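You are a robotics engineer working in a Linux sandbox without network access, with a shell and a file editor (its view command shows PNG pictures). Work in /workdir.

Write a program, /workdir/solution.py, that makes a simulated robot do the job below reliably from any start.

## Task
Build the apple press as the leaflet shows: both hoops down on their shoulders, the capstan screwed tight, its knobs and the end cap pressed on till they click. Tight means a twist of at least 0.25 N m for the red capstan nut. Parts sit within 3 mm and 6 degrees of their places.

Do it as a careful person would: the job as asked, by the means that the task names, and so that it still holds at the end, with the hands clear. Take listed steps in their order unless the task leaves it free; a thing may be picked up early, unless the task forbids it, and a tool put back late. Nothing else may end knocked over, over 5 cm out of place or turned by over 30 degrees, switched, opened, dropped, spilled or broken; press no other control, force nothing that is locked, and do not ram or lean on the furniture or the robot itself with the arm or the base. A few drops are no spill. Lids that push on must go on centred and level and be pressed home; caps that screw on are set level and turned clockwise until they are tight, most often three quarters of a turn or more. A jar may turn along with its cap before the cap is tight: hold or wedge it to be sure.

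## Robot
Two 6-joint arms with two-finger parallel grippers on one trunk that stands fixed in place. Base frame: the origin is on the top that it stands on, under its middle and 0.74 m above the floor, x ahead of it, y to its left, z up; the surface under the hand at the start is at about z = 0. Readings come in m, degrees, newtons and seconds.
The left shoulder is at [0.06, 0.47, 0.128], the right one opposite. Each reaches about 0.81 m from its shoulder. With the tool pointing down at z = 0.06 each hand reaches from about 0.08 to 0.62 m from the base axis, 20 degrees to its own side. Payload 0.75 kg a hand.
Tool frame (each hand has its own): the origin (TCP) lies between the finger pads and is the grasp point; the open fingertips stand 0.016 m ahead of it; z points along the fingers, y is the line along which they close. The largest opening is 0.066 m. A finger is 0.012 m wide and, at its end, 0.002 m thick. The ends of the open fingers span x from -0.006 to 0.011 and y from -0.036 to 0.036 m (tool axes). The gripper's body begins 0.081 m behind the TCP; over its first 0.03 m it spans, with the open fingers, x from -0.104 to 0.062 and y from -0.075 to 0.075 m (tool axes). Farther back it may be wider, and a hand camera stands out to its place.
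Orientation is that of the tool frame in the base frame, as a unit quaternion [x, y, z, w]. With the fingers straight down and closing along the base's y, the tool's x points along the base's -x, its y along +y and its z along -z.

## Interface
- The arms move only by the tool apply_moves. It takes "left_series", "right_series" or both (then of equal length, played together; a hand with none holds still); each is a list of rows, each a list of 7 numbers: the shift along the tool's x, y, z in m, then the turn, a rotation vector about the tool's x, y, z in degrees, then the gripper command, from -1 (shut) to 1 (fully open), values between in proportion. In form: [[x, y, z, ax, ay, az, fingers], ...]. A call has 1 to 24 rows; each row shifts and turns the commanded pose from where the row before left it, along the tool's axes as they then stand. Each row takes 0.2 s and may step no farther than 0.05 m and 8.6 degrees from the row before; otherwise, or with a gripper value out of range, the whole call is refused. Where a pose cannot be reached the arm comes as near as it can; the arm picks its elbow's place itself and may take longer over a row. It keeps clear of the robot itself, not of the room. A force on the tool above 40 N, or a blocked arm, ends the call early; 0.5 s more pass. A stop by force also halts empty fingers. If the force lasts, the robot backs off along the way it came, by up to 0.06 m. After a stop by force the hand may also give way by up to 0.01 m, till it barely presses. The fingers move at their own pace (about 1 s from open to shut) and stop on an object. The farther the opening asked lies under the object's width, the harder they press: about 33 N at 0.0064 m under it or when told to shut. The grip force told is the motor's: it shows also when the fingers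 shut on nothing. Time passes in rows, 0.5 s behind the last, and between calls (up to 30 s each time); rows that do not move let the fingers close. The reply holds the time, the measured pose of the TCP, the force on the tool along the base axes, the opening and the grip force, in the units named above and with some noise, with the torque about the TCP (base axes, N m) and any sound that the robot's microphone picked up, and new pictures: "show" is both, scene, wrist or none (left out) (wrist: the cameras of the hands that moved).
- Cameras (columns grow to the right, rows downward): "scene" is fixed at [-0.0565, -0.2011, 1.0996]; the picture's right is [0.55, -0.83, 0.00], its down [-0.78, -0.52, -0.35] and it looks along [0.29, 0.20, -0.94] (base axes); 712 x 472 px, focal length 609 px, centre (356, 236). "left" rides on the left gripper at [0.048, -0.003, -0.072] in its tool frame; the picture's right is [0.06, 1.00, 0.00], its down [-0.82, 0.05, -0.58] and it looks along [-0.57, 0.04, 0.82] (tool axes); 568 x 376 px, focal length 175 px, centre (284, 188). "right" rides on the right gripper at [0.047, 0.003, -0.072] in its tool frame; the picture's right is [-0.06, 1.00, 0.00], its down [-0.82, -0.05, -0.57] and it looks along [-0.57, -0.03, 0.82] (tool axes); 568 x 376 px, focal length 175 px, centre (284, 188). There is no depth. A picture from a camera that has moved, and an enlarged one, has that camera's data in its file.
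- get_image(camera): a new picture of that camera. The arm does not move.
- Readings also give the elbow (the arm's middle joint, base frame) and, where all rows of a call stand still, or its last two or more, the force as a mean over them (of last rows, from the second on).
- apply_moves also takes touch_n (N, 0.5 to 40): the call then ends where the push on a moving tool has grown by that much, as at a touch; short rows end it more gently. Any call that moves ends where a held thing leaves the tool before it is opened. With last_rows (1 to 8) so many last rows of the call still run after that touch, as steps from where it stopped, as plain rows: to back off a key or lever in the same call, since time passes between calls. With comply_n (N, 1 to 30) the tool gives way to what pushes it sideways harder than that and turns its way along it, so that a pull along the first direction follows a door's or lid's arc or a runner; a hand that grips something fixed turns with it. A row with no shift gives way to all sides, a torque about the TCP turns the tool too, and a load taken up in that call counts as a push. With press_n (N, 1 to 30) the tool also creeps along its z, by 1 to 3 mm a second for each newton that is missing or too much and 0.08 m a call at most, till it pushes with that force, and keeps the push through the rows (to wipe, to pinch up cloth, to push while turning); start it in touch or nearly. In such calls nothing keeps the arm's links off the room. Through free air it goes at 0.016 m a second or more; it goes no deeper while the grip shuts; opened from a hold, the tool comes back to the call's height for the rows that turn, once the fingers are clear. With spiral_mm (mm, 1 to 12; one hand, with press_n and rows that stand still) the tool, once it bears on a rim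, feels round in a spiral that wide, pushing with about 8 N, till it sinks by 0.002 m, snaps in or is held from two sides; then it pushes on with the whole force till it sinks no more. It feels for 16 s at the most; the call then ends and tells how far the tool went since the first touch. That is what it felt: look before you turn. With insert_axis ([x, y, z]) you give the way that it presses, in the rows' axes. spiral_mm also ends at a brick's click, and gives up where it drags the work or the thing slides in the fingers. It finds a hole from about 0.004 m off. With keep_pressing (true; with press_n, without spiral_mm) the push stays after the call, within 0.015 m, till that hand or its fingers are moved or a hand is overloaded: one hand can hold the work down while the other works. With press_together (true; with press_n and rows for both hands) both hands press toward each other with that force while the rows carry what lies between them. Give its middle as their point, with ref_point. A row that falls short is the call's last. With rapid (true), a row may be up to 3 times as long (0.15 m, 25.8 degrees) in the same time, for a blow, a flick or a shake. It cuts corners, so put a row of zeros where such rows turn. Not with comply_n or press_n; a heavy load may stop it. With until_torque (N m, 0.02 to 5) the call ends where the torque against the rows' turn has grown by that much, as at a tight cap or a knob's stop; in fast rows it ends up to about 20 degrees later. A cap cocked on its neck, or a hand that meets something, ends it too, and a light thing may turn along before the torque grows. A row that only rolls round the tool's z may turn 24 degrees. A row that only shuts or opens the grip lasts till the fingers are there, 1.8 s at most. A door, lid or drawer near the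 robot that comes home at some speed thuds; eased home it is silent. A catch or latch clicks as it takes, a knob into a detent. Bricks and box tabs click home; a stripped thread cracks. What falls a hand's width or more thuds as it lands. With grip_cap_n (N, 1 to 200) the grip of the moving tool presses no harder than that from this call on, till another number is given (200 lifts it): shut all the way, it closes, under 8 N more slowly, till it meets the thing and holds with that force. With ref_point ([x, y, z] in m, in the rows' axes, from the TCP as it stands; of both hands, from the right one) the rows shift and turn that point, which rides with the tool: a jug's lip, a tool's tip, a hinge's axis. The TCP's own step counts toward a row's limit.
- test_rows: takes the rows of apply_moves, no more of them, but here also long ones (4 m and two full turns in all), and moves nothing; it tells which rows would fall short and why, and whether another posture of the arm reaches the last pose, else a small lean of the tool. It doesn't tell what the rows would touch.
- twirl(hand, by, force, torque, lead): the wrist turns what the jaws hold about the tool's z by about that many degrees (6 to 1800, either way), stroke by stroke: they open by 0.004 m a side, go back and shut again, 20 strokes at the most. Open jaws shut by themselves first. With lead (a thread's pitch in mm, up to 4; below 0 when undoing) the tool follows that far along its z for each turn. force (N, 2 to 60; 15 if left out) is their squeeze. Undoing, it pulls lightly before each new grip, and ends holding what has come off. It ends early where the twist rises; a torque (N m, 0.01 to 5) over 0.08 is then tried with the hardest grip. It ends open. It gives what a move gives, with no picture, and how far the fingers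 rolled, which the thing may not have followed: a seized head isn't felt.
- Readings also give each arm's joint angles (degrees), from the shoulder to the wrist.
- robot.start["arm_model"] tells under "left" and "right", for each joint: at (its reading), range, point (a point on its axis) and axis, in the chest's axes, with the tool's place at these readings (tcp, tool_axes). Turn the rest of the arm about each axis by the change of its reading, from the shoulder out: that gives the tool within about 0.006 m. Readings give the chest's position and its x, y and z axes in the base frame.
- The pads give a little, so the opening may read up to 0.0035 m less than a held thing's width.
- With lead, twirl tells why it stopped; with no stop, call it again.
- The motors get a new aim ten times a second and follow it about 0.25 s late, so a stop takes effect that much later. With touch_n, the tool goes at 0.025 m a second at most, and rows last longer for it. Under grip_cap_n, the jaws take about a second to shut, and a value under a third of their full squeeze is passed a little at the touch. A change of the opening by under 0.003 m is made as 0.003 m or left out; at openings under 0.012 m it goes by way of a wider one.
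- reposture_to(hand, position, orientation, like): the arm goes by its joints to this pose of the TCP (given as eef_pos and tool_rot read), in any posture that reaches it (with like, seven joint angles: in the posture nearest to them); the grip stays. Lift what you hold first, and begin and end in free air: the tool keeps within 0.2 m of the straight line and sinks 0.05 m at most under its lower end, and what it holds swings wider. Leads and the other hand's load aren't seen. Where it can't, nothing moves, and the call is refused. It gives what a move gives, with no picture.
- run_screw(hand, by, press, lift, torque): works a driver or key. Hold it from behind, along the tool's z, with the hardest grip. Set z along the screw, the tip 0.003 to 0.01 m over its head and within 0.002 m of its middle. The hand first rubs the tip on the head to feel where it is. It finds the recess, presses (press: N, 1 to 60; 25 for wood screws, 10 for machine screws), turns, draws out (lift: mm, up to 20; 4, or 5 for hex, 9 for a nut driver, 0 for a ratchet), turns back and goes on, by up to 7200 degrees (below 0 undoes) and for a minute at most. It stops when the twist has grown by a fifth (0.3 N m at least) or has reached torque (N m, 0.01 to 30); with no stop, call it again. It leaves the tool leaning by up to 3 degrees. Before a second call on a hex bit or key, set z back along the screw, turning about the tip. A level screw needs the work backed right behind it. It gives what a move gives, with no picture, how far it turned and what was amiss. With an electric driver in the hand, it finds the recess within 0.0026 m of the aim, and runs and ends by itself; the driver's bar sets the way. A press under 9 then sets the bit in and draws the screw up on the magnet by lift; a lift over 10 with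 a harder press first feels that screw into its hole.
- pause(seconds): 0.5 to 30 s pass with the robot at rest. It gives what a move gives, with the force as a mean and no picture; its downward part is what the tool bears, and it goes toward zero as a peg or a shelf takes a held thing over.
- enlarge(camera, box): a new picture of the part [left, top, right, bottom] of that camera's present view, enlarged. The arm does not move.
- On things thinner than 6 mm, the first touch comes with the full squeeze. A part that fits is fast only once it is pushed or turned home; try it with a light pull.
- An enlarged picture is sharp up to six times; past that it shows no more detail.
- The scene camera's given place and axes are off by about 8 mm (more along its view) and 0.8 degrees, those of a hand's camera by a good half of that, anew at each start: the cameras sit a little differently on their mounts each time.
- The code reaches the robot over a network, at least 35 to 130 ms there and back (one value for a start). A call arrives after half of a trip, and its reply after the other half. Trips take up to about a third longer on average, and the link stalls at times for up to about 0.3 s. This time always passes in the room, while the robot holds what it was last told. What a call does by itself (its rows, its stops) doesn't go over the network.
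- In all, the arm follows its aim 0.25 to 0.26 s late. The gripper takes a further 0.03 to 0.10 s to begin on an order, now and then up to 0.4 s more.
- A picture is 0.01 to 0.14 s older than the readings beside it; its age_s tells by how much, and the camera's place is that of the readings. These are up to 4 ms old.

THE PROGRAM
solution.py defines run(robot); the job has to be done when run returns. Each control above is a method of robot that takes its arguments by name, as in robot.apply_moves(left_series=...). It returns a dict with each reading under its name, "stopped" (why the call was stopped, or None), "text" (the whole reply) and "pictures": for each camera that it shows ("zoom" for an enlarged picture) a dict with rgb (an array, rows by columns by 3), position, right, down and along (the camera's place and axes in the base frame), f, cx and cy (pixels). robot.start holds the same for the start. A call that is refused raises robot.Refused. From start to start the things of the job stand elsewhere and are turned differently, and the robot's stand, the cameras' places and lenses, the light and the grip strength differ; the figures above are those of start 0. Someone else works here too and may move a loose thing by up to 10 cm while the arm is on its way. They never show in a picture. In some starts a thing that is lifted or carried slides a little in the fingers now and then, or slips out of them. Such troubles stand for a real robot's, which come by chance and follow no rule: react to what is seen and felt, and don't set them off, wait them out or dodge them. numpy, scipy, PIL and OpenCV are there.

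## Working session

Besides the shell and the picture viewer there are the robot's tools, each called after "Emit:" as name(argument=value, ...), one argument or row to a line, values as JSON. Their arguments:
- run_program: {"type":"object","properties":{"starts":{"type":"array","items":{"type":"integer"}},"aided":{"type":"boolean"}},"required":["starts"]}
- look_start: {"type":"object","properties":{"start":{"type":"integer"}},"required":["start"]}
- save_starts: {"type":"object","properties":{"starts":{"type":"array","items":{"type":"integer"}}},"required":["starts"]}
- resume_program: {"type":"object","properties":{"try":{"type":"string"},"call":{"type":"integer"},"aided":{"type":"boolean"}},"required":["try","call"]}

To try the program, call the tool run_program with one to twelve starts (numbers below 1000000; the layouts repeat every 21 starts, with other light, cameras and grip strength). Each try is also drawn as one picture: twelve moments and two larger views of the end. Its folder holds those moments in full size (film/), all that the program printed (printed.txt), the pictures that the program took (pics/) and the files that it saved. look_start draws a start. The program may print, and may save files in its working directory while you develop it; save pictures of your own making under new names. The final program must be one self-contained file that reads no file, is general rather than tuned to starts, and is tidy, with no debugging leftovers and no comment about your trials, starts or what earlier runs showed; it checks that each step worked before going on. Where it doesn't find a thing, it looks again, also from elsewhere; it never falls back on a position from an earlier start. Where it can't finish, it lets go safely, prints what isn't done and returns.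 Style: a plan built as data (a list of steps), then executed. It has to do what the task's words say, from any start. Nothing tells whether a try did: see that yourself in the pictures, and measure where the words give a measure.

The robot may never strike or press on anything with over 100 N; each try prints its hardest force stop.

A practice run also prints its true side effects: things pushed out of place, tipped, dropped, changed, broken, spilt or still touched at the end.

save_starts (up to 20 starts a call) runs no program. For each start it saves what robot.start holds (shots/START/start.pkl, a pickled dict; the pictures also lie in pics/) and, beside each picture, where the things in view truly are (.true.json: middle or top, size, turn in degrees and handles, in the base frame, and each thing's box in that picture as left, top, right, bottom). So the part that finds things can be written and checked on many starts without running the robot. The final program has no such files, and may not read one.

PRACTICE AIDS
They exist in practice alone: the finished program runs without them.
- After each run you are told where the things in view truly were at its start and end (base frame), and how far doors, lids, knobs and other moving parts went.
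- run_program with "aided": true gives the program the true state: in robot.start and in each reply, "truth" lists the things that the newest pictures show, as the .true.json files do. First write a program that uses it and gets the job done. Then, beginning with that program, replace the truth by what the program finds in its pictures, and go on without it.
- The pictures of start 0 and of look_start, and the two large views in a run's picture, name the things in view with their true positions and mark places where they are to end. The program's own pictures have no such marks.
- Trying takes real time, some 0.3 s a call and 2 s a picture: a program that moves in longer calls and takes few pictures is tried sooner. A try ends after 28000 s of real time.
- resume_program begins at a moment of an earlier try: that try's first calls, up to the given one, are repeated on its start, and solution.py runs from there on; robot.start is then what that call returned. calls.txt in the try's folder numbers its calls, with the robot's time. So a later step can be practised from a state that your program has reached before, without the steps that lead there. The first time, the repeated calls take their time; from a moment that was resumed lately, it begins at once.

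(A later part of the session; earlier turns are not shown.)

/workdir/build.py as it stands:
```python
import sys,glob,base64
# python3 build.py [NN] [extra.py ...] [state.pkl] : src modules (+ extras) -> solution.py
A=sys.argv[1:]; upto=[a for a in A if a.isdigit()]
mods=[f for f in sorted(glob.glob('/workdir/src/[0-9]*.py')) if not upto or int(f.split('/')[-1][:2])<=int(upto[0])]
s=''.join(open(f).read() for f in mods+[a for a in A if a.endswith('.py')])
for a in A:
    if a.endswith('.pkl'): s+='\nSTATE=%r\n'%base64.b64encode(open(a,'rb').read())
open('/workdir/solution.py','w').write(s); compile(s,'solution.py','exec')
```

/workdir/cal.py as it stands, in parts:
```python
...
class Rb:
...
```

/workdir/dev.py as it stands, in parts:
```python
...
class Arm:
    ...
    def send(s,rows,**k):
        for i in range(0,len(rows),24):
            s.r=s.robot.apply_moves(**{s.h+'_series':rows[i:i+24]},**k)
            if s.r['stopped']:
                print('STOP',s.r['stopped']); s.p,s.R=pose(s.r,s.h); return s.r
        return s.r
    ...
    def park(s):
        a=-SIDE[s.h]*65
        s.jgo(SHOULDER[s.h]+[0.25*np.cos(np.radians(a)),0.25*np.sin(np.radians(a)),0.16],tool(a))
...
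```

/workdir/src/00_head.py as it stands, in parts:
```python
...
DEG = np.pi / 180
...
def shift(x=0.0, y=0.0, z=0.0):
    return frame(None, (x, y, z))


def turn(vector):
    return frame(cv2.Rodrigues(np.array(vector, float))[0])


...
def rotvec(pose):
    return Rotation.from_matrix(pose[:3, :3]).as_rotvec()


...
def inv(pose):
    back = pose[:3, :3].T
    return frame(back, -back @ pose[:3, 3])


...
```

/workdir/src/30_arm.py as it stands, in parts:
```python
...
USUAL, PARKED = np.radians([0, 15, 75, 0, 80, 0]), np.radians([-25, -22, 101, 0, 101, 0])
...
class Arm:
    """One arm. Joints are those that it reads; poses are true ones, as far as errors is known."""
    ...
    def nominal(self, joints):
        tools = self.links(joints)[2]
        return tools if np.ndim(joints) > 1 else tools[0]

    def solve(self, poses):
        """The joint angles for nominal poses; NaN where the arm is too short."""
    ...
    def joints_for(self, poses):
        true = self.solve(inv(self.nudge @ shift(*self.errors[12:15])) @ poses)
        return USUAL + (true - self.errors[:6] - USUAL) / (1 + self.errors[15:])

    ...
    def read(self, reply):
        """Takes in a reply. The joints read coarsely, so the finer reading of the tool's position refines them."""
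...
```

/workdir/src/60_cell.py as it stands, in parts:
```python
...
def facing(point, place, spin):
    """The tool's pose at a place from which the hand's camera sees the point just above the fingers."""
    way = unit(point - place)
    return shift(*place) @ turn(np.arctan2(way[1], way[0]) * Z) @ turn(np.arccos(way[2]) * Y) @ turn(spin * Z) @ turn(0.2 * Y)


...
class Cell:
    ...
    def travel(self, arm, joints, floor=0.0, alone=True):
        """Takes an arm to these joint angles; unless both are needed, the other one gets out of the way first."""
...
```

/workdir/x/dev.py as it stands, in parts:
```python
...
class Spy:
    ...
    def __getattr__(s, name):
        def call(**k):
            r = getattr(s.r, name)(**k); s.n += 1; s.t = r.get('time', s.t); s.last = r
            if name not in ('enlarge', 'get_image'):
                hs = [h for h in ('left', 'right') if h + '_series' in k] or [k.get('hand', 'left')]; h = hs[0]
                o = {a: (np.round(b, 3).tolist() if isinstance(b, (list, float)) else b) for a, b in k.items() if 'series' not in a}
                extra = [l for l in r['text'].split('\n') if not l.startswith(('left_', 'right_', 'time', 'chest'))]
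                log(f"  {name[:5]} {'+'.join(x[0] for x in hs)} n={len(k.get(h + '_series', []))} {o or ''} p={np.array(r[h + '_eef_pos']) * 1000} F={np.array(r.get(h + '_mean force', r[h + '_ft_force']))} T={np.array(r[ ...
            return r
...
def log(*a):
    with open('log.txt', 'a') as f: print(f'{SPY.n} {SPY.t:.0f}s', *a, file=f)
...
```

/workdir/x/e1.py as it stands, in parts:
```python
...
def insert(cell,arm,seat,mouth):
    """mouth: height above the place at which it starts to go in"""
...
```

```bash
cd /workdir; wc -l src/*.py solution.py; sed -i "s/('left_', 'right_', 'time', 'chest')/('left_', 'right_', 'time', 'chest', 'left joints', 'right joints')/" x/dev.py; sed -e 's/\(left\|right\) joints allow[^]]*\]//' runs/014_start0/log.txt | awk '$1>72' | cut -c1-330
```

```text
    90 src/00_head.py
    77 src/10_mesh.py
   178 src/20_fit.py
   151 src/25_parts.py
   141 src/30_arm.py
   188 src/40_find.py
    94 src/50_space.py
   128 src/55_ways.py
   289 src/60_cell.py
   111 src/70_hands.py
  1554 solution.py
  3001 total
74 99s   apply r n=10  p=[ 304.4 -128.2  299. ] F=[-2.7 -5.  -3.4] T=[ 0.07  0.03 -0.06] o=66.1 
76 103s   apply r n=16  p=[ 275.4 -569.9  281.2] F=[ 3.5 -1.   2.2] T=[-0.01 -0.05  0.05] o=66.1 
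93 103s review: lost [] new [('stave', 0.83, [440.0, 367.0, 49.0]), ('block', 0.8, [399.0, 153.0, 14.0]), ('washer', 0.8, [311.0, -401.0, 4.0]), ('block', 0.8, [520.0, 152.0, 14.0]), ('stave', 0.79, [444.0, 221.0, 49.0]), ('black hoop', 0.78, [189.0, -341.0, 9.0]), ('stave', 0.78, [293.0, 378.0, 49.0]), ('capstan', 0.78, [454.0,
94 116s   apply l n=14  p=[240.9 216.  191.3] F=[-2.8  2.4 -2.5] T=[ 0.02 -0.03  0.02] o=66.1 
95 116s review: lost [] new [('knob', 0.86, [107.0, 128.0, 11.0]), ('knob', 0.77, [168.0, 177.0, 11.0]), ('stave', 0.74, [91.0, 231.0, 49.0]), ('stave', 0.74, [91.0, 178.0, 49.0])] moved [4. 6. 4.] missing []
95 116s errors [ 2.37 -0.68  1.68 -5.38 -2.55  1.06] [ 4.3  -1.61 -2.37] [-0.32 -3.88 -0.05] [-0.38  0.23 -1.77 -0.83 -2.15 -0.42] play [0.22 0.48 0.65 0.26 0.24 0.29] [ 0.05 -0.3   0.38 -0.72  0.82 -1.5 ] [ 1.48 -4.52 -4.87] [ 0.34  4.83 -0.31] [-0.05 -0.13 -0.63 -0.31 -0.68 -0.37] play [0.2  0.35 0.46 0.25 0.03 0.36]
95 116s ===== begun
96 130s   apply l n=14  p=[274.3 569.8 281.9] F=[1.9 0.5 2.4] T=[-0.01 -0.07  0.  ] o=66.1 
97 134s   apply r n=16  p=[ 384.8 -197.7   61.5] F=[ 1.4 -0.1  0.8] T=[-0.04  0.06  0.04] o=40.0 
98 134s review: lost [] new [] moved [3. 1.] missing []
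99 136s   pause l n=0 {'seconds': 0.5} p=[273.4 569.5 281.7] F=[2.61 1.34 1.92] T=[-0.06  0.01 -0.04] o=66.1 
100 136s sight drain plate 0.59 tool moved [-0.27  0.08 -1.51] [ 0.05 -0.39 -0.12] thing [ 0.27 -0.08] 0.0
101 137s   apply r n=2  p=[ 387.  -189.8   46.5] F=[-2.5 -3.3  0. ] T=[-0.03  0.02 -0.05] o=40.0 
102 138s   apply r n=1  p=[ 388.5 -188.6   46.7] F=[-1.2 -0.5 -1.3] T=[ 0.01  0.1  -0.08] o=40.0 
103 139s   apply r n=1  p=[ 388.9 -188.7   48.3] F=[ 1.1  0.6 -3. ] T=[ 0.   -0.01  0.01] o=40.0 
104 140s   apply r n=1  p=[ 389.1 -188.6   51.2] F=[ 1.   1.5 -2.7] T=[ 0.01 -0.03  0.08] o=40.0 
105 142s   apply r n=7 {'touch_n': 7.0} p=[ 393.8 -188.4   29. ] F=[0.3 1.5 2.3] T=[-0.01  0.02 -0.03] o=40.0 
106 144s   apply r n=2 {'touch_n': 7.0} p=[ 393.5 -187.6   24.4] F=[ 0.9 -0.8  1. ] T=[-0.07  0.07  0.04] o=40.0 
107 145s   apply r n=1  p=[ 393.1 -187.1   23.3] F=[0.86 0.05 4.01] T=[-0.17  0.08 -0.02] o=24.6 
108 147s   apply r n=6  p=[ 391.8 -188.    51. ] F=[ 0.3  0.2 -4.3] T=[ 0.02 -0.04  0.01] o=24.4 
108 147s ===== has drain
109 147s gauge drain plate 0.56 [-0.3  -0.02 -0.67][-0.18 -0.2  -0.12]
110 152s   apply r n=16  p=[344.1 -21.1 209.1] F=[-3.8 -5.9 -3.8] T=[ 0.    0.08 -0.07] o=24.4 
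111 152s gauge drain plate 0.53 [ 0.15 -0.08 -0.16][-0.13 -0.06  0.31]
111 152s sight pan 0.71 tool moved [ 0.48  0.33 -0.96] [-0.17  0.16  0.01] thing [-0.48 -0.35] -0.1
112 153s   apply r n=1  p=[343.6 -18.5 205.9] F=[-0.2  1.2  0.6] T=[-0.07  0.   -0.09] o=24.4 
113 154s   apply r n=1  p=[345.3 -20.3 203.1] F=[-4.7 -7.3 -4.4] T=[0.07 0.   0.07] o=24.4 
114 155s   apply r n=1  p=[346.7 -18.4 202.8] F=[1.9 4.1 0.2] T=[-0.01  0.   -0.07] o=24.4 
115 156s   apply r n=1  p=[347.1 -20.2 197.3] F=[5.4 8.4 0.9] T=[ 0.04  0.06 -0.06] o=24.4 
116 156s gauge drain plate 0.55 [ 0.01 -0.02 -0.01][-0.   -0.01 -0.  ]
116 156s sight pan 0.71 tool moved [ 0.58 -0.32 -0.53] [-0.23  0.05  0.01] thing [-0.15  0.07] -0.1
117 157s   apply r n=1  p=[344.6 -21.5 197.5] F=[4.8 7.6 0.9] T=[-0.06 -0.01  0.06] o=24.4 
118 158s   apply r n=1  p=[343.4 -19.5 199.6] F=[ 2.8  3.4 -1.7] T=[-0.05 -0.03  0.03] o=24.4 
119 159s   apply r n=1  p=[344.3 -19.7 201.9] F=[-0.7  0.2 -4.7] T=[ 0.07 -0.01  0.07] o=24.4 
120 160s   apply r n=1  p=[345.4 -19.4 202.3] F=[1.8 4.1 0.7] T=[-0.05  0.    0.01] o=24.4 
120 160s over [  0.79  -0.51 153.46] drop 0.056
121 161s   apply r n=5 {'touch_n': 5} p=[345.2 -19.6 192. ] F=[ 3.   4.7 -0.5] T=[ 0.06 -0.08 -0.05] o=24.4 
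121 161s crept [  0.5   -0.33 143.21]
122 166s   apply r n=18 {'touch_n': 7} p=[346.3 -19.9 111.6] F=[ 1.7  0.7 -0.3] T=[-0.01 -0.01 -0.02] o=24.4 
122 166s down [ 0.07 -1.41 63.28]
124 166s truth [('red press', [-9.0, -1.0, 86.0], 0), ('steel dra', [2.0, -2.0, 98.0], 2)]
125 167s   apply r n=1  p=[345.  -21.8 109.6] F=[-0.96 -2.13  0.19] T=[ 0.06  0.02 -0.04] o=34.5 
126 169s   apply r n=5  p=[340.4 -27.2 148.5] F=[ 0.5  1.  -2.5] T=[0.03 0.01 0.  ] o=34.5 
127 169s sight pan 0.69 tool moved [-0.53  0.25  0.53] [ 0.29 -0.13 -0.01] thing [ 0.53 -0.23] 0.1
129 169s truth [('red press', [-10.0, -1.0, 86.0], 0), ('steel dra', [1.0, -1.0, 35.0], 0)]
129 169s ===== drain on
130 179s   apply r n=23  p=[101.7 148.9 140.9] F=[-1.7 -7.6 -1.8] T=[-0.08  0.02 -0.08] o=46.4 
131 179s review: lost [] new [] moved [1. 2. 4. 1.] missing []
132 181s   pause l n=0 {'seconds': 0.5} p=[271.5 569.4 281.5] F=[0.85 0.49 0.22] T=[-0.02 -0.02 -0.03] o=66.1 
133 181s sight stave 0.85 tool moved [ 0.22 -1.01  1.55] [ 0.37 -0.27 -0.06] thing [-0.15  1.03] 0.4
134 182s   apply r n=3  p=[ 94.8 162.1 122. ] F=[-1.5 -8.7 -0.7] T=[ 0.04 -0.03 -0.05] o=46.4 
135 183s   apply r n=1  p=[ 93.8 161.6 118.6] F=[0.4 5.2 1. ] T=[-0.07 -0.03  0.06] o=46.4 
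136 184s   apply r n=1  p=[ 95.1 158.9 112.1] F=[1.8 7.6 0.7] T=[-0.01  0.    0.09] o=46.4 
137 185s   apply r n=1  p=[ 96.  157.8 114.2] F=[ 0.2  3.1 -2.6] T=[-0.05  0.   -0.01] o=46.4 
138 186s   apply r n=7 {'touch_n': 7.0} p=[ 96.  161.2 116.5] F=[1.1 6.5 1.4] T=[-0.06  0.   -0.01] o=46.4  stopped in row 3 (right hand): the force on the tool changed by as much as was asked; the commanded pose now lies on the row's line, as far along as the tool got
139 188s   apply r n=7 {'touch_n': 7.0} p=[ 96.5 163.  114.5] F=[ 0.5  4.6 -0.3] T=[ 0.04 -0.01 -0.03] o=46.4  stopped in row 3 (right hand): the force on the tool changed by as much as was asked; the commanded pose now lies on the row's line, as far along as the tool got
140 189s   apply r n=6 {'touch_n': 7.0} p=[ 94.8 164.  114.6] F=[0.1 1.9 0.7] T=[ 0.04 -0.02 -0.07] o=46.4  stopped in row 3 (right hand): the force on the tool changed by as much as was asked; the commanded pose now lies on the row's line, as far along as the tool got
140 189s Traceback (most recent call last):
  File "solution.py", line 1530, in run
    experiment(opening(robot))
    ~~~~~~~~~~^^^^^^^^^^^^^^^^
  File "solution.py", line 1554, in experiment
    seat=pocket(cell.pan,k); arm=fetch(cell,STAVE,seat); save(cell,'has stave'); insert(cell,arm,seat,(RIM-FLOOR)*MM); save(cell,'stave in')
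                                 ~~~~~^^^^^^^^^^^^^^^^^
  File "solution.py", line 1405, in fetch
    if take(cell, arm, thing, grasp):
       ~~~~^^^^^^^^^^^^^^^^^^^^^^^^^
  File "solution.py", line 1380, in take
    raise Trouble(f'the fingers did not get round the {thing.kind.name}')
<run_path>.Trouble: the fingers did not get round the stave
140 189s cpu 30.483795121
```

```bash
cd /workdir && cat > x/e2.py <<'E'

def experiment(cell):
    rng=np.random.default_rng(0); D=[]; a=cell.arms[1]; cell.park(cell.arms[0])
    def go(tag,aims,**k):
        before=a.joints; was=a.aim; st=a.send(aims,**k); r=a.reply
        D.append(dict(tag=tag,was=was,aims=np.array(aims),before=before,q=a.joints,F=a.force,T=a.torque,t=r['time'],st=st,raw=r['right_joint angles'],p=r['right_eef_pos'],rot=r['right_tool_rot']))
    for P in (facing(np.array([.35,-.03,0]),np.array([.33,-.07,.22]),0)@turn(-.1*Y),facing(np.array([.35,-.3,0]),np.array([.33,-.32,.15]),0)):
        cell.travel(a,a.joints_for(P)); q0=a.aim.copy()
        for k in range(14):
            go('rand',[q0+rng.normal(size=6)*.6*DEG]); go('still',[a.aim]*3)
        for way in (1,-1):
            for k in range(12): go('inch',[a.solve(shift(z=way*.0012)@a.nominal(a.aim))])
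        for opts in ({},dict(touch_n=30)):
            for way in (1,-1,1,-1):
                go('line',[a.solve(shift(z=way*.004*(k+1))@a.nominal(a.aim)) for k in range(6)],**opts); go('still',[a.aim]*3)
        for k in range(6): go('tiny',[a.aim+1e-5*rng.normal(size=6)])
    pickle.dump(D,open('D.pkl','wb'))
E
python3 build.py x/dev.py x/e2.py runs/014_start0/state_0095.pkl
```

```text
(no output)
```

Emit:
resume_program(
  try="014_start0",
  call=94,
  aided=true,
)

```text
start 0: the program ran to its end; ended at 286 s after 151 calls; force stops 0; side effects: none; picture: runs/015_start0/film.png
truly, at the start (base frame, m): red press pan middle [0.336, -0.022, 0.086], turned -89.0 degrees; oak stave middle [0.291, 0.377, 0.049], turned -13.0 degrees; oak stave middle [0.496, 0.286, 0.049], turned 32.0 degrees; oak stave middle [0.088, 0.23, 0.049], turned -15.0 degrees; oak stave middle [0.067, 0.296, 0.049], turned -106.0 degrees; oak stave middle [0.506, 0.059, 0.049], turned -46.0 degrees; oak stave middle [0.443, 0.221, 0.049], turned 20.0 degrees; oak stave middle [0.437, 0.367, 0.049], turned -173.0 degrees; oak stave middle [0.089, 0.177, 0.049], turned 21.0 degrees; steel drain plate middle [0.392, -0.188, 0.009], turned -73.0 degrees; black hoop middle [0.193, -0.344, 0.009], turned -8.0 degrees; silver hoop middle [0.601, 0.279, 0.007], turned 1.0 degrees; wooden press plate middle [0.164, 0.034, 0.014], turned -90.0 degrees; round beech block middle [0.399, 0.153, 0.014], turned -130.0 degrees; round beech block middle [0.52, 0.153, 0.014], turned 174.0 degrees; brass thrust washer middle [0.316, -0.403, 0.005], turned -103.0 degrees
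truly, at the end (base frame, m): red press pan middle [0.336, -0.022, 0.086], turned -89.0 degrees; oak stave middle [0.291, 0.377, 0.049], turned -13.0 degrees; oak stave middle [0.496, 0.286, 0.049], turned 32.0 degrees; oak stave middle [0.088, 0.23, 0.049], turned -15.0 degrees; oak stave middle [0.067, 0.296, 0.049], turned -106.0 degrees; oak stave middle [0.506, 0.059, 0.049], turned -46.0 degrees; oak stave middle [0.443, 0.221, 0.049], turned 20.0 degrees; oak stave middle [0.437, 0.367, 0.049], turned -173.0 degrees; oak stave middle [0.089, 0.177, 0.049], turned 21.0 degrees; steel drain plate middle [0.392, -0.188, 0.009], turned -73.0 degrees; black hoop middle [0.193, -0.344, 0.009], turned -8.0 degrees; silver hoop middle [0.601, 0.279, 0.007], turned 1.0 degrees; wooden press plate middle [0.164, 0.034, 0.014], turned -90.0 degrees; round beech block middle [0.399, 0.153, 0.014], turned -130.0 degrees; round beech block middle [0.52, 0.153, 0.014], turned 174.0 degrees; brass thrust washer middle [0.316, -0.403, 0.005], turned -103.0 degrees
```

```bash
cd /workdir; tail -3 runs/015_start0/calls.txt; head -3 runs/015_start0/calls.txt; cat plot.py | head -8; cat > t3.py <<'E'
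from cal import *
from plot import plots
D=pickle.load(open('runs/015_start0/D.pkl','rb')); st=pickle.load(open('shots/0/start.pkl','rb')); a=Arm(Rb(st),'right')
def jac(q):
    T=a.nominal(q); return np.array([np.r_[(a.nominal(q+1e-6*e)-T)[:3,3],rotvec(a.nominal(q+1e-6*e)@inv(T))]/1e-6 for e in np.eye(6)]).T
E_=np.array([(d['aims'][-1]-d['q'])/DEG for d in D]); tau=np.array([jac(d['q']).T@np.r_[d['F'],d['T']] for d in D]); dq=np.array([(d['q']-d['before'])/DEG for d in D]); da=np.array([(d['aims'][-1]-d['was'])/DEG for d in D])
print(D[0]['q']/DEG,D[-1]['q']/DEG)
for i,d in enumerate(D[:74]):
    if d['tag']!='still' or i<8 or i>50: print(d['tag'][:4],'da',da[i,:3].round(2),'dq',dq[i,:3].round(2),'e',E_[i].round(2),'tau',tau[i,:3].round(2))
for h in (slice(0,74),slice(74,None)):
  for j in range(6):
    A=np.c_[E_[h,j],np.ones(74)]; c=np.linalg.lstsq(A,tau[h,j],rcond=None)[0]; print(j,c,'res deg',np.std(tau[h,j]-A@c)/abs(c[0]),'e range',np.percentile(E_[h,j],[5,95]))
E
python3 t3.py
```

```text
243 284.3 s apply_moves
244 285.2 s apply_moves
245 286.0 s apply_moves
1 5.5 s apply_moves
2 6.5 s apply_moves
3 7.8 s apply_moves
import numpy as np,cv2
def plots(panels,cols,w=260,h=220,name='/workdir/pics/m.png'):
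    """panels: list of (title,[(x,y,colour,line)])"""
    rows=-(-len(panels)//cols); M=np.full((rows*h,cols*w,3),255,np.uint8)
    for k,(title,series) in enumerate(panels):
        P=M[k//cols*h:(k//cols+1)*h,k%cols*w:(k%cols+1)*w]
        xs=np.concatenate([s[0] for s in series]); ys=np.concatenate([s[1] for s in series])
        x0,x1,y0,y1=xs.min(),xs.max()+1e-9,ys.min(),ys.max()+1e-9
[55.337 21.492 63.595  1.315 89.5   -6.4  ] [ 27.588  -7.683 113.732   0.393  72.471 -15.6  ]
rand da [ 0.08 -0.08  0.38] dq [ 0.02  0.04 -0.04] e [ 0.27 -0.67 -0.21  0.53 -0.46 -0.31] tau [-0.25 -0.03  0.59]
stil da [0. 0. 0.] dq [ 0.03  0.04 -0.04] e [ 0.24 -0.71 -0.17  0.56 -0.46 -0.31] tau [-0.21 -0.1   0.5 ]
rand da [ 0.71  0.65 -0.81] dq [ 0.65  0.6  -0.51] e [ 0.3  -0.66 -0.47  0.12 -0.49 -0.4 ] tau [0.2  0.49 1.84]
stil da [0. 0. 0.] dq [ 0.04  0.01 -0.03] e [ 0.26 -0.67 -0.44  0.2  -0.46 -0.4 ] tau [-0.08  0.48  1.69]
rand da [-2.18 -0.7  -0.33] dq [-1.72 -0.   -0.08] e [-0.19 -1.37 -0.68  0.43 -0.03 -0.41] tau [-0.09  0.45  0.23]
stil da [0. 0. 0.] dq [-0.01 -0.02 -0.01] e [-0.18 -1.35 -0.68  0.43 -0.03 -0.41] tau [0.03 0.61 0.19]
rand da [1.64 0.76 0.67] dq [1.36 0.01 0.2 ] e [ 0.1  -0.61 -0.21  0.61  0.1  -0.01] tau [-0.49 -1.09 -1.25]
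stil da [0. 0. 0.] dq [ 0.03 -0.02  0.11] e [ 0.07 -0.59 -0.32  0.6   0.18 -0.01] tau [-0.16 -0.81 -1.07]
rand da [ 0.3  -0.57 -0.37] dq [ 0.17  0.02 -0.05] e [ 0.2  -1.18 -0.64  0.34  0.06 -0.09] tau [-0.12  0.57  0.45]
rand da [-1.15 -0.18  0.35] dq [-0.75 -0.02 -0.01] e [-0.24 -1.32 -0.28  0.42  0.06 -0.11] tau [-0.2  -0.17 -1.05]
rand da [0.21 0.05 0.57] dq [ 0.02 -0.01  0.07] e [ 0.04 -1.24  0.19  0.58 -0.39  0.28] tau [-0.14 -0.87 -1.44]
rand da [ 1.2   0.55 -0.31] dq [ 1.01  0.04 -0.04] e [ 0.23 -0.72 -0.14  0.29  0.04  0.15] tau [ 0.01 -0.01 -0.25]
rand da [0.27 0.32 0.06] dq [0.19 0.01 0.01] e [ 0.29 -0.4  -0.12  0.35 -0.32 -0.43] tau [-0.23 -0.52 -0.21]
rand da [-1.85 -0.55  0.04] dq [-1.41  0.01  0.04] e [-0.19 -0.96 -0.16  0.68 -0.22 -0.52] tau [-0.21  0.02 -0.43]
rand da [ 0.51 -0.94  0.79] dq [-0.03 -0.17  0.69] e [ 0.35 -1.74 -0.05  0.18  0.24 -0.28] tau [-0.01 -0.25 -1.8 ]
rand da [ 1.21  1.49 -0.66] dq [ 1.41  0.2  -0.02] e [ 0.16 -0.3  -0.91  0.15 -0.05  0.19] tau [-0.15  0.45  1.63]
rand da [-0.35 -1.16  0.71] dq [ 0.02  0.02 -0.02] e [-0.2  -1.52 -0.16  0.67 -0.3   0.24] tau [ 0.19 -0.3  -0.92]
rand da [-0.57  1.57 -0.98] dq [-0.49  0.46 -0.32] e [-0.28 -0.41 -0.81  0.59 -0.13 -0.58] tau [0.24 0.89 2.  ]
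inch da [ 0.    0.02 -0.27] dq [-0.    0.02 -0.13] e [-0.27 -0.45 -0.88  0.59 -0.   -0.57] tau [0.   1.17 2.07]
inch da [ 0.    0.03 -0.27] dq [-0.02  0.04 -0.32] e [-0.25 -0.47 -0.83  0.6  -0.02 -0.57] tau [0.24 0.92 2.09]
inch da [-0.    0.03 -0.27] dq [ 0.    0.02 -0.34] e [-0.25 -0.46 -0.77  0.6  -0.03 -0.56] tau [-0.01  0.7   1.95]
inch da [ 0.    0.03 -0.27] dq [-0.   -0.   -0.13] e [-0.25 -0.43 -0.91  0.6   0.05 -0.56] tau [0.37 0.57 1.8 ]
inch da [-0.    0.03 -0.28] dq [-0.02  0.13 -0.52] e [-0.22 -0.53 -0.67  0.61 -0.07 -0.55] tau [-0.25  0.75  2.13]
inch da [ 0.    0.03 -0.28] dq [0. 0. 0.] e [-0.22 -0.5  -0.95  0.61  0.18 -0.54] tau [-0.02  0.38  1.46]
inch da [ 0.    0.03 -0.28] dq [ 0.01 -0.01 -0.35] e [-0.23 -0.46 -0.89  0.6   0.07 -0.54] tau [0.32 0.34 1.64]
inch da [ 0.    0.03 -0.28] dq [-0.01  0.14 -0.51] e [-0.22 -0.57 -0.66  0.61 -0.11 -0.53] tau [0.08 1.   2.21]
inch da [-0.    0.04 -0.29] dq [-0.01  0.02 -0.03] e [-0.22 -0.55 -0.92  0.61 -0.01 -0.52] tau [-0.03  0.7   1.38]
inch da [ 0.    0.04 -0.29] dq [-0.   0.  -0.4] e [-0.21 -0.51 -0.81  0.61 -0.06 -0.52] tau [0.15 1.   2.28]
inch da [-0.    0.04 -0.29] dq [ 0.01 -0.02 -0.23] e [-0.23 -0.45 -0.87  0.61  0.01 -0.51] tau [0.19 0.44 1.79]
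inch da [-0.    0.04 -0.29] dq [ 0.    0.02 -0.18] e [-0.23 -0.44 -0.98  0.61 -0.04 -0.51] tau [0.   0.91 1.95]
inch da [ 0.   -0.04  0.29] dq [-0.    0.01 -0.07] e [-0.23 -0.49 -0.61  0.61 -0.21 -0.51] tau [0.16 0.07 1.11]
inch da [ 0.   -0.04  0.29] dq [-0.01  0.01 -0.03] e [-0.22 -0.54 -0.3   0.61 -0.23 -0.52] tau [ 0.25 -0.35  0.02]
inch da [-0.   -0.04  0.29] dq [-0.    0.01 -0.01] e [-0.22 -0.59  0.01  0.61 -0.36 -0.52] tau [-0.11  0.04  0.34]
inch da [-0.   -0.04  0.29] dq [-0.02  0.02  0.22] e [-0.2  -0.64  0.07  0.58 -0.33 -0.53] tau [ 0.19 -0.89 -0.88]
inch da [ 0.   -0.03  0.28] dq [-0.02  0.01  0.18] e [-0.18 -0.68  0.17  0.59 -0.41 -0.54] tau [ 0.22 -0.5  -0.61]
inch da [ 0.   -0.03  0.28] dq [-0.    0.04  0.38] e [-0.18 -0.75  0.07  0.59 -0.22 -0.54] tau [ 0.38 -0.82 -1.11]
inch da [ 0.   -0.03  0.28] dq [-0.   -0.02  0.2 ] e [-0.18 -0.77  0.15  0.59 -0.28 -0.55] tau [-0.16 -0.97 -0.88]
inch da [ 0.   -0.03  0.28] dq [-0.02  0.    0.41] e [-0.15 -0.8   0.02  0.6  -0.24 -0.56] tau [-0.16 -0.59 -1.01]
inch da [ 0.   -0.03  0.27] dq [-0.01 -0.01  0.09] e [-0.14 -0.82  0.2   0.6  -0.28 -0.56] tau [ 0.4  -0.82 -0.86]
inch da [-0.   -0.03  0.27] dq [0.01 0.02 0.2 ] e [-0.15 -0.87  0.27  0.6  -0.42 -0.47] tau [ 0.21 -0.82 -1.18]
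inch da [ 0.   -0.03  0.27] dq [ 0.01 -0.04  0.35] e [-0.17 -0.85  0.2   0.59 -0.42 -0.47] tau [-0.04 -0.47 -0.41]
inch da [ 0.   -0.02  0.27] dq [-0.01  0.02  0.27] e [-0.16 -0.89  0.2   0.59 -0.33 -0.48] tau [-0.24 -0.61 -1.04]
line da [-0.    0.76 -5.82] dq [ 0.01  0.31 -4.93] e [-0.17 -0.45 -0.68  0.59 -0.13 -0.36] tau [0.04 0.64 1.94]
stil da [0. 0. 0.] dq [-0.01  0.02 -0.06] e [-0.16 -0.47 -0.63  0.6  -0.16 -0.36] tau [0.08 0.57 1.68]
line da [ 0.   -0.76  5.82] dq [-0.02  0.03  4.82] e [-0.15 -1.26  0.37  0.6  -0.42 -0.48] tau [ 0.48 -0.69 -1.41]
stil da [0. 0. 0.] dq [-0.01 -0.01  0.06] e [-0.14 -1.24  0.31  0.6  -0.39 -0.48] tau [-0.05 -0.6  -1.26]
line da [ 0.    0.76 -5.82] dq [ 0.01  0.   -4.75] e [-0.15 -0.49 -0.75  0.6  -0.08 -0.36] tau [0.12 0.79 1.8 ]
stil da [0. 0. 0.] dq [-0.   -0.02 -0.01] e [-0.15 -0.47 -0.74  0.6  -0.08 -0.36] tau [0.09 0.78 1.93]
line da [ 0.   -0.76  5.82] dq [-0.01  0.06  4.68] e [-0.14 -1.29  0.4   0.6  -0.38 -0.48] tau [-0.33 -0.57 -1.28]
stil da [0. 0. 0.] dq [-0.01 -0.01  0.06] e [-0.14 -1.27  0.34  0.6  -0.35 -0.48] tau [ 0.04 -0.53 -1.32]
line da [ 0.    0.76 -5.82] dq [ 0.01 -0.01 -4.6 ] e [-0.15 -0.5  -0.88  0.6   0.1  -0.36] tau [0.47 1.07 1.83]
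stil da [0. 0. 0.] dq [-0.05 -0.03 -0.06] e [-0.1  -0.47 -0.82  0.52 -0.06 -0.36] tau [0.1  0.83 1.85]
line da [ 0.   -0.76  5.82] dq [-0.04  0.08  4.81] e [-0.06 -1.31  0.19  0.53 -0.33 -0.48] tau [ 0.43 -0.21 -1.35]
stil da [0. 0. 0.] dq [-0.02 -0.03  0.08] e [-0.04 -1.27  0.1   0.5  -0.28 -0.48] tau [ 0.06 -0.35 -1.25]
line da [ 0.    0.76 -5.82] dq [ 0.07 -0.04 -4.89] e [-0.1  -0.47 -0.83  0.52 -0.06 -0.36] tau [0.59 0.86 2.06]
stil da [0. 0. 0.] dq [-0.01  0.02 -0.06] e [-0.1  -0.5  -0.77  0.52 -0.09 -0.36] tau [-0.01  0.86  1.94]
line da [ 0.   -0.76  5.82] dq [-0.04  0.03  4.69] e [-0.06 -1.29  0.36  0.49 -0.38 -0.48] tau [-0.21 -0.78 -1.39]
stil da [0. 0. 0.] dq [ 0.   -0.02  0.06] e [-0.06 -1.27  0.29  0.49 -0.34 -0.48] tau [-0.13 -0.57 -1.32]
tiny da [-0.  0.  0.] dq [-0.01 -0.02  0.04] e [-0.06 -1.26  0.26  0.5  -0.33 -0.48] tau [ 0.01 -0.52 -1.2 ]
tiny da [-0.  0. -0.] dq [0.   0.01 0.  ] e [-0.06 -1.26  0.25  0.5  -0.33 -0.48] tau [-0.19 -0.51 -1.21]
tiny da [ 0. -0. -0.] dq [-0.01 -0.03  0.05] e [-0.05 -1.23  0.2   0.5  -0.3  -0.48] tau [ 0.02 -0.54 -1.2 ]
tiny da [-0. -0.  0.] dq [0.01 0.   0.01] e [-0.06 -1.24  0.19  0.49 -0.31 -0.48] tau [-0.1  -0.42 -0.93]
tiny da [-0.  0. -0.] dq [0. 0. 0.] e [-0.06 -1.24  0.19  0.49 -0.31 -0.48] tau [ 0.07 -0.24 -0.86]
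tiny da [ 0. -0.  0.] dq [-0.01  0.02  0.  ] e [-0.05 -1.26  0.19  0.5  -0.3  -0.48] tau [ 0.03 -0.48 -1.02]
0 [-0.418 -0.01 ] res deg 0.45733725858445934 e range [-0.248  0.276]
1 [0.793 0.683] res deg 0.6930506579599549 e range [-1.42  -0.406]
2 [-2.767 -0.625] res deg 0.21751114159309215 e range [-0.909  0.322]
3 [ 0.021 -0.003] res deg 4.14602417243471 e range [0.177 0.634]
4 [1.464 0.429] res deg 0.5899874896882041 e range [-0.433  0.129]
5 [-0.148 -0.031] res deg 0.18457746752542972 e range [-0.563  0.186]
0 [-0.523  0.188] res deg 0.256854049120378 e range [-0.013  0.528]
1 [-1.208  0.312] res deg 0.2648277300633963 e range [-0.287  0.615]
2 [-1.604 -0.968] res deg 0.18487621615184216 e range [-1.158 -0.02 ]
3 [-0.241 -0.112] res deg 0.44167161150777334 e range [-0.717 -0.238]
4 [ 0.435 -0.264] res deg 0.6023056009829739 e range [0.109 0.576]
5 [-0.122  0.055] res deg 0.2570736724490097 e range [0.217 0.733]
```

```bash
cd /workdir && cat > x/e2.py <<'E'

def run(robot):
    robot=Spy(robot); D=[]
    for side in ('left','right'):
        a=Arm(robot,side); q0=a.joints
        def jgo(q):
            P=a.nominal(np.linspace(a.aim,q,30)); n=int(max(np.linalg.norm(np.diff(P[:,:3,3],axis=0),axis=1).sum()/0.035,np.abs(q-a.aim).sum()/(8*DEG)))+1
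            a.send(np.linspace(a.aim,q,n+1)[1:])
        def rock(tag):
            m=a.aim; sw=1.5*DEG*np.array([1,1,-1,1,1,1]); E=[]
            for way in (1,-1,1,-1):
                a.send(np.linspace(a.aim,m+way*sw,4)[1:]); E.append((a.aim-a.joints)*1)
            E=np.array(E[1:]); up=E[1]; dn=(E[0]+E[2])/2
            log(side,tag,'q',(m/DEG).round(),'centre',(up+dn)/2/DEG,'play',np.abs(up-dn)/2/DEG)
        jgo(a.aim-np.radians([0,12,-4,0,0,0])); rock('as started'); jgo(PARKED); rock('as started')
        P=a.nominal(PARKED+np.radians([5,0,0,0,0,0])); r=robot.reposture_to(hand=side,position=P[:3,3].tolist(),orientation=Rotation.from_matrix(P[:3,:3]).as_quat().tolist(),like=np.insert(PARKED/DEG,2,0).tolist()); a.read(r); a.aim=PARKED+np.radians([5,0,0,0,0,0]); rock('reposture')
        for q in ([-20,10,45,0,110,0],[-20,25,35,0,70,90],[-20,-40,130,0,60,-90],[-20,0,80,60,70,0],[-20,0,80,-60,70,120],[-20,-22,101,0,101,0]):
            jgo(np.radians(q)); rock('tour')
E
python3 build.py x/dev.py x/e2.py
```

```text
(no output)
```

Emit:
run_program(
  starts=[1],
  aided=true,
)

```text
start 1: the program ran to its end; ended at 189 s after 99 calls; force stops 0; side effects: none; picture: runs/016_start1/film.png
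truly, at the start (base frame, m): red press pan middle [0.345, -0.04, 0.086], turned -90.0 degrees; oak stave middle [0.548, 0.325, 0.049], turned -148.0 degrees; oak stave middle [0.364, 0.126, 0.049], turned -125.0 degrees; oak stave middle [0.121, 0.12, 0.049], turned 62.0 degrees; oak stave middle [0.45, -0.113, 0.016], turned 159.0 degrees; oak stave middle [0.354, 0.409, 0.049], turned -1.0 degrees; oak stave middle [0.261, 0.237, 0.057], turned -122.0 degrees; oak stave middle [0.158, -0.114, 0.049], turned -174.0 degrees; oak stave middle [0.125, 0.266, 0.049], turned 2.0 degrees; steel drain plate middle [0.147, -0.208, 0.009], turned 159.0 degrees; black hoop middle [0.292, -0.431, 0.009], turned -42.0 degrees; silver hoop middle [0.407, 0.243, 0.007], turned -97.0 degrees; wooden press plate middle [0.401, -0.207, 0.014], turned -87.0 degrees; round beech block middle [0.051, 0.132, 0.014], turned -35.0 degrees; round beech block middle [0.522, -0.004, 0.014], turned -178.0 degrees; brass thrust washer middle [0.51, -0.078, 0.005], turned -17.0 degrees
truly, at the end (base frame, m): red press pan middle [0.345, -0.04, 0.086], turned -90.0 degrees; oak stave middle [0.548, 0.325, 0.049], turned -148.0 degrees; oak stave middle [0.364, 0.126, 0.049], turned -125.0 degrees; oak stave middle [0.121, 0.12, 0.049], turned 62.0 degrees; oak stave middle [0.45, -0.113, 0.016], turned 159.0 degrees; oak stave middle [0.354, 0.409, 0.049], turned -1.0 degrees; oak stave middle [0.261, 0.237, 0.057], turned -122.0 degrees; oak stave middle [0.158, -0.114, 0.049], turned -174.0 degrees; oak stave middle [0.125, 0.266, 0.049], turned 2.0 degrees; steel drain plate middle [0.147, -0.208, 0.009], turned 159.0 degrees; black hoop middle [0.292, -0.431, 0.009], turned -42.0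 degrees; silver hoop middle [0.407, 0.243, 0.007], turned -97.0 degrees; wooden press plate middle [0.401, -0.207, 0.014], turned -87.0 degrees; round beech block middle [0.051, 0.132, 0.014], turned -35.0 degrees; round beech block middle [0.522, -0.004, 0.014], turned -178.0 degrees; brass thrust washer middle [0.51, -0.078, 0.005], turned -17.0 degrees
```

```bash
cd /workdir; grep -E "centre|repos" runs/016_start1/log.txt | cut -c1-300
```

```text
5 6s left as started q [ 55.  22.  44.  -0. 107.  54.] centre [ 0.06  0.18 -0.67 -0.14  0.29 -0.08] play [0.18 0.77 0.76 0.22 0.15 0.17]
11 19s left as started q [-25. -22. 101.   0. 101.   0.] centre [ 1.86 -0.12 -1.11 -1.49  0.42  1.55] play [0.36 0.47 0.58 0.11 0.15 0.35]
12 20s   repos l n=0 {'hand': 'left', 'position': [0.283, 0.551, 0.286], 'orientation': [-0.174, 0.985, 0.0, 0.0], 'like': [-25.0, -22.0, 0.0, 101.0, 0.0, 101.0, 0.0]} p=[281.3 551.6 279.8] F=[-3.3 -0.8 -3.4] T=[ 0.04 -0.03 -0.08] o=65.9 
16 24s left reposture q [-20. -22. 101.   0. 101.   0.] centre [-0.04 -0.65 -0.29  0.09 -0.24  0.15] play [0.24 0.28 0.32 0.31 0.02 0.35]
21 33s left tour q [-20.  10.  45.   0. 110.   0.] centre [-0.07 -1.04 -0.1   0.1  -0.32  0.02] play [0.18 0.79 0.78 0.2  0.4  0.38]
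26 43s left tour q [-20.  25.  35.   0.  70.  90.] centre [ 0.1  -1.11 -0.6  -0.26 -0.28  0.18] play [0.16 0.74 0.51 0.05 0.3  0.33]
32 58s left tour q [-20. -40. 130.   0.  60. -90.] centre [-0.14 -0.35 -0.59  0.27 -0.13 -0.25] play [0.23 0.31 0.65 0.33 0.27 0.25]
38 71s left tour q [-20.   0.  80.  60.  70.   0.] centre [ 0.03 -0.85 -0.36  0.44 -0.27 -0.1 ] play [0.26 0.65 0.58 0.27 0.18 0.3 ]
44 83s left tour q [-20.   0.  80. -60.  70. 120.] centre [ 0.06 -0.85 -0.34 -0.54 -0.32  0.12] play [0.14 0.52 0.39 0.13 0.06 0.47]
50 96s left tour q [-20. -22. 101.   0. 101.   0.] centre [-0.   -0.46 -0.23  0.02 -0.15  0.15] play [0.33 0.42 0.55 0.1  0.22 0.35]
55 102s right as started q [ 50.  -8.  77.   0. 104.  49.] centre [-0.11  0.09 -0.18  0.1  -0.12 -0.08] play [0.15 0.42 0.29 0.23 0.14 0.18]
60 112s right as started q [-25. -22. 101.   0. 101.   0.] centre [ 1.01 -0.36 -0.56 -1.11  0.09  0.73] play [0.15 0.34 0.42 0.28 0.16 0.17]
61 113s   repos r n=0 {'hand': 'right', 'position': [0.283, -0.551, 0.286], 'orientation': [0.174, 0.985, 0.0, 0.0], 'like': [-25.0, -22.0, 0.0, 101.0, 0.0, 101.0, 0.0]} p=[ 281.1 -551.9  280.8] F=[-2.7  0.2 -2.5] T=[-0.04  0.03  0.03] o=65.9 
65 118s right reposture q [-20. -22. 101.   0. 101.   0.] centre [-0.09 -0.66 -0.38  0.06 -0.14 -0.08] play [0.19 0.31 0.39 0.14 0.12 0.17]
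70 126s right tour q [-20.  10.  45.   0. 110.   0.] centre [ 0.03 -1.22  0.09 -0.1  -0.39  0.03] play [0.22 0.74 0.62 0.12 0.25 0.37]
75 136s right tour q [-20.  25.  35.   0.  70.  90.] centre [-0.01 -1.06 -0.7   0.07 -0.2  -0.12] play [0.1  0.81 0.45 0.33 0.21 0.33]
81 151s right tour q [-20. -40. 130.   0.  60. -90.] centre [ 0.07 -0.19 -0.45  0.05 -0.4   0.23] play [0.38 0.26 0.48 0.11 0.23 0.47]
87 164s right tour q [-20.   0.  80.  60.  70.   0.] centre [ 0.06 -0.91 -0.43  0.34 -0.23 -0.05] play [0.25 0.47 0.29 0.07 0.08 0.35]
93 176s right tour q [-20.   0.  80. -60.  70. 120.] centre [ 0.04 -0.89 -0.14 -0.59 -0.21  0.43] play [0.24 0.5  0.32 0.17 0.11 0.57]
99 189s right tour q [-20. -22. 101.   0. 101.   0.] centre [-0.   -0.6  -0.19 -0.05 -0.36 -0.05] play [0.21 0.34 0.39 0.16 0.08 0.15]
```

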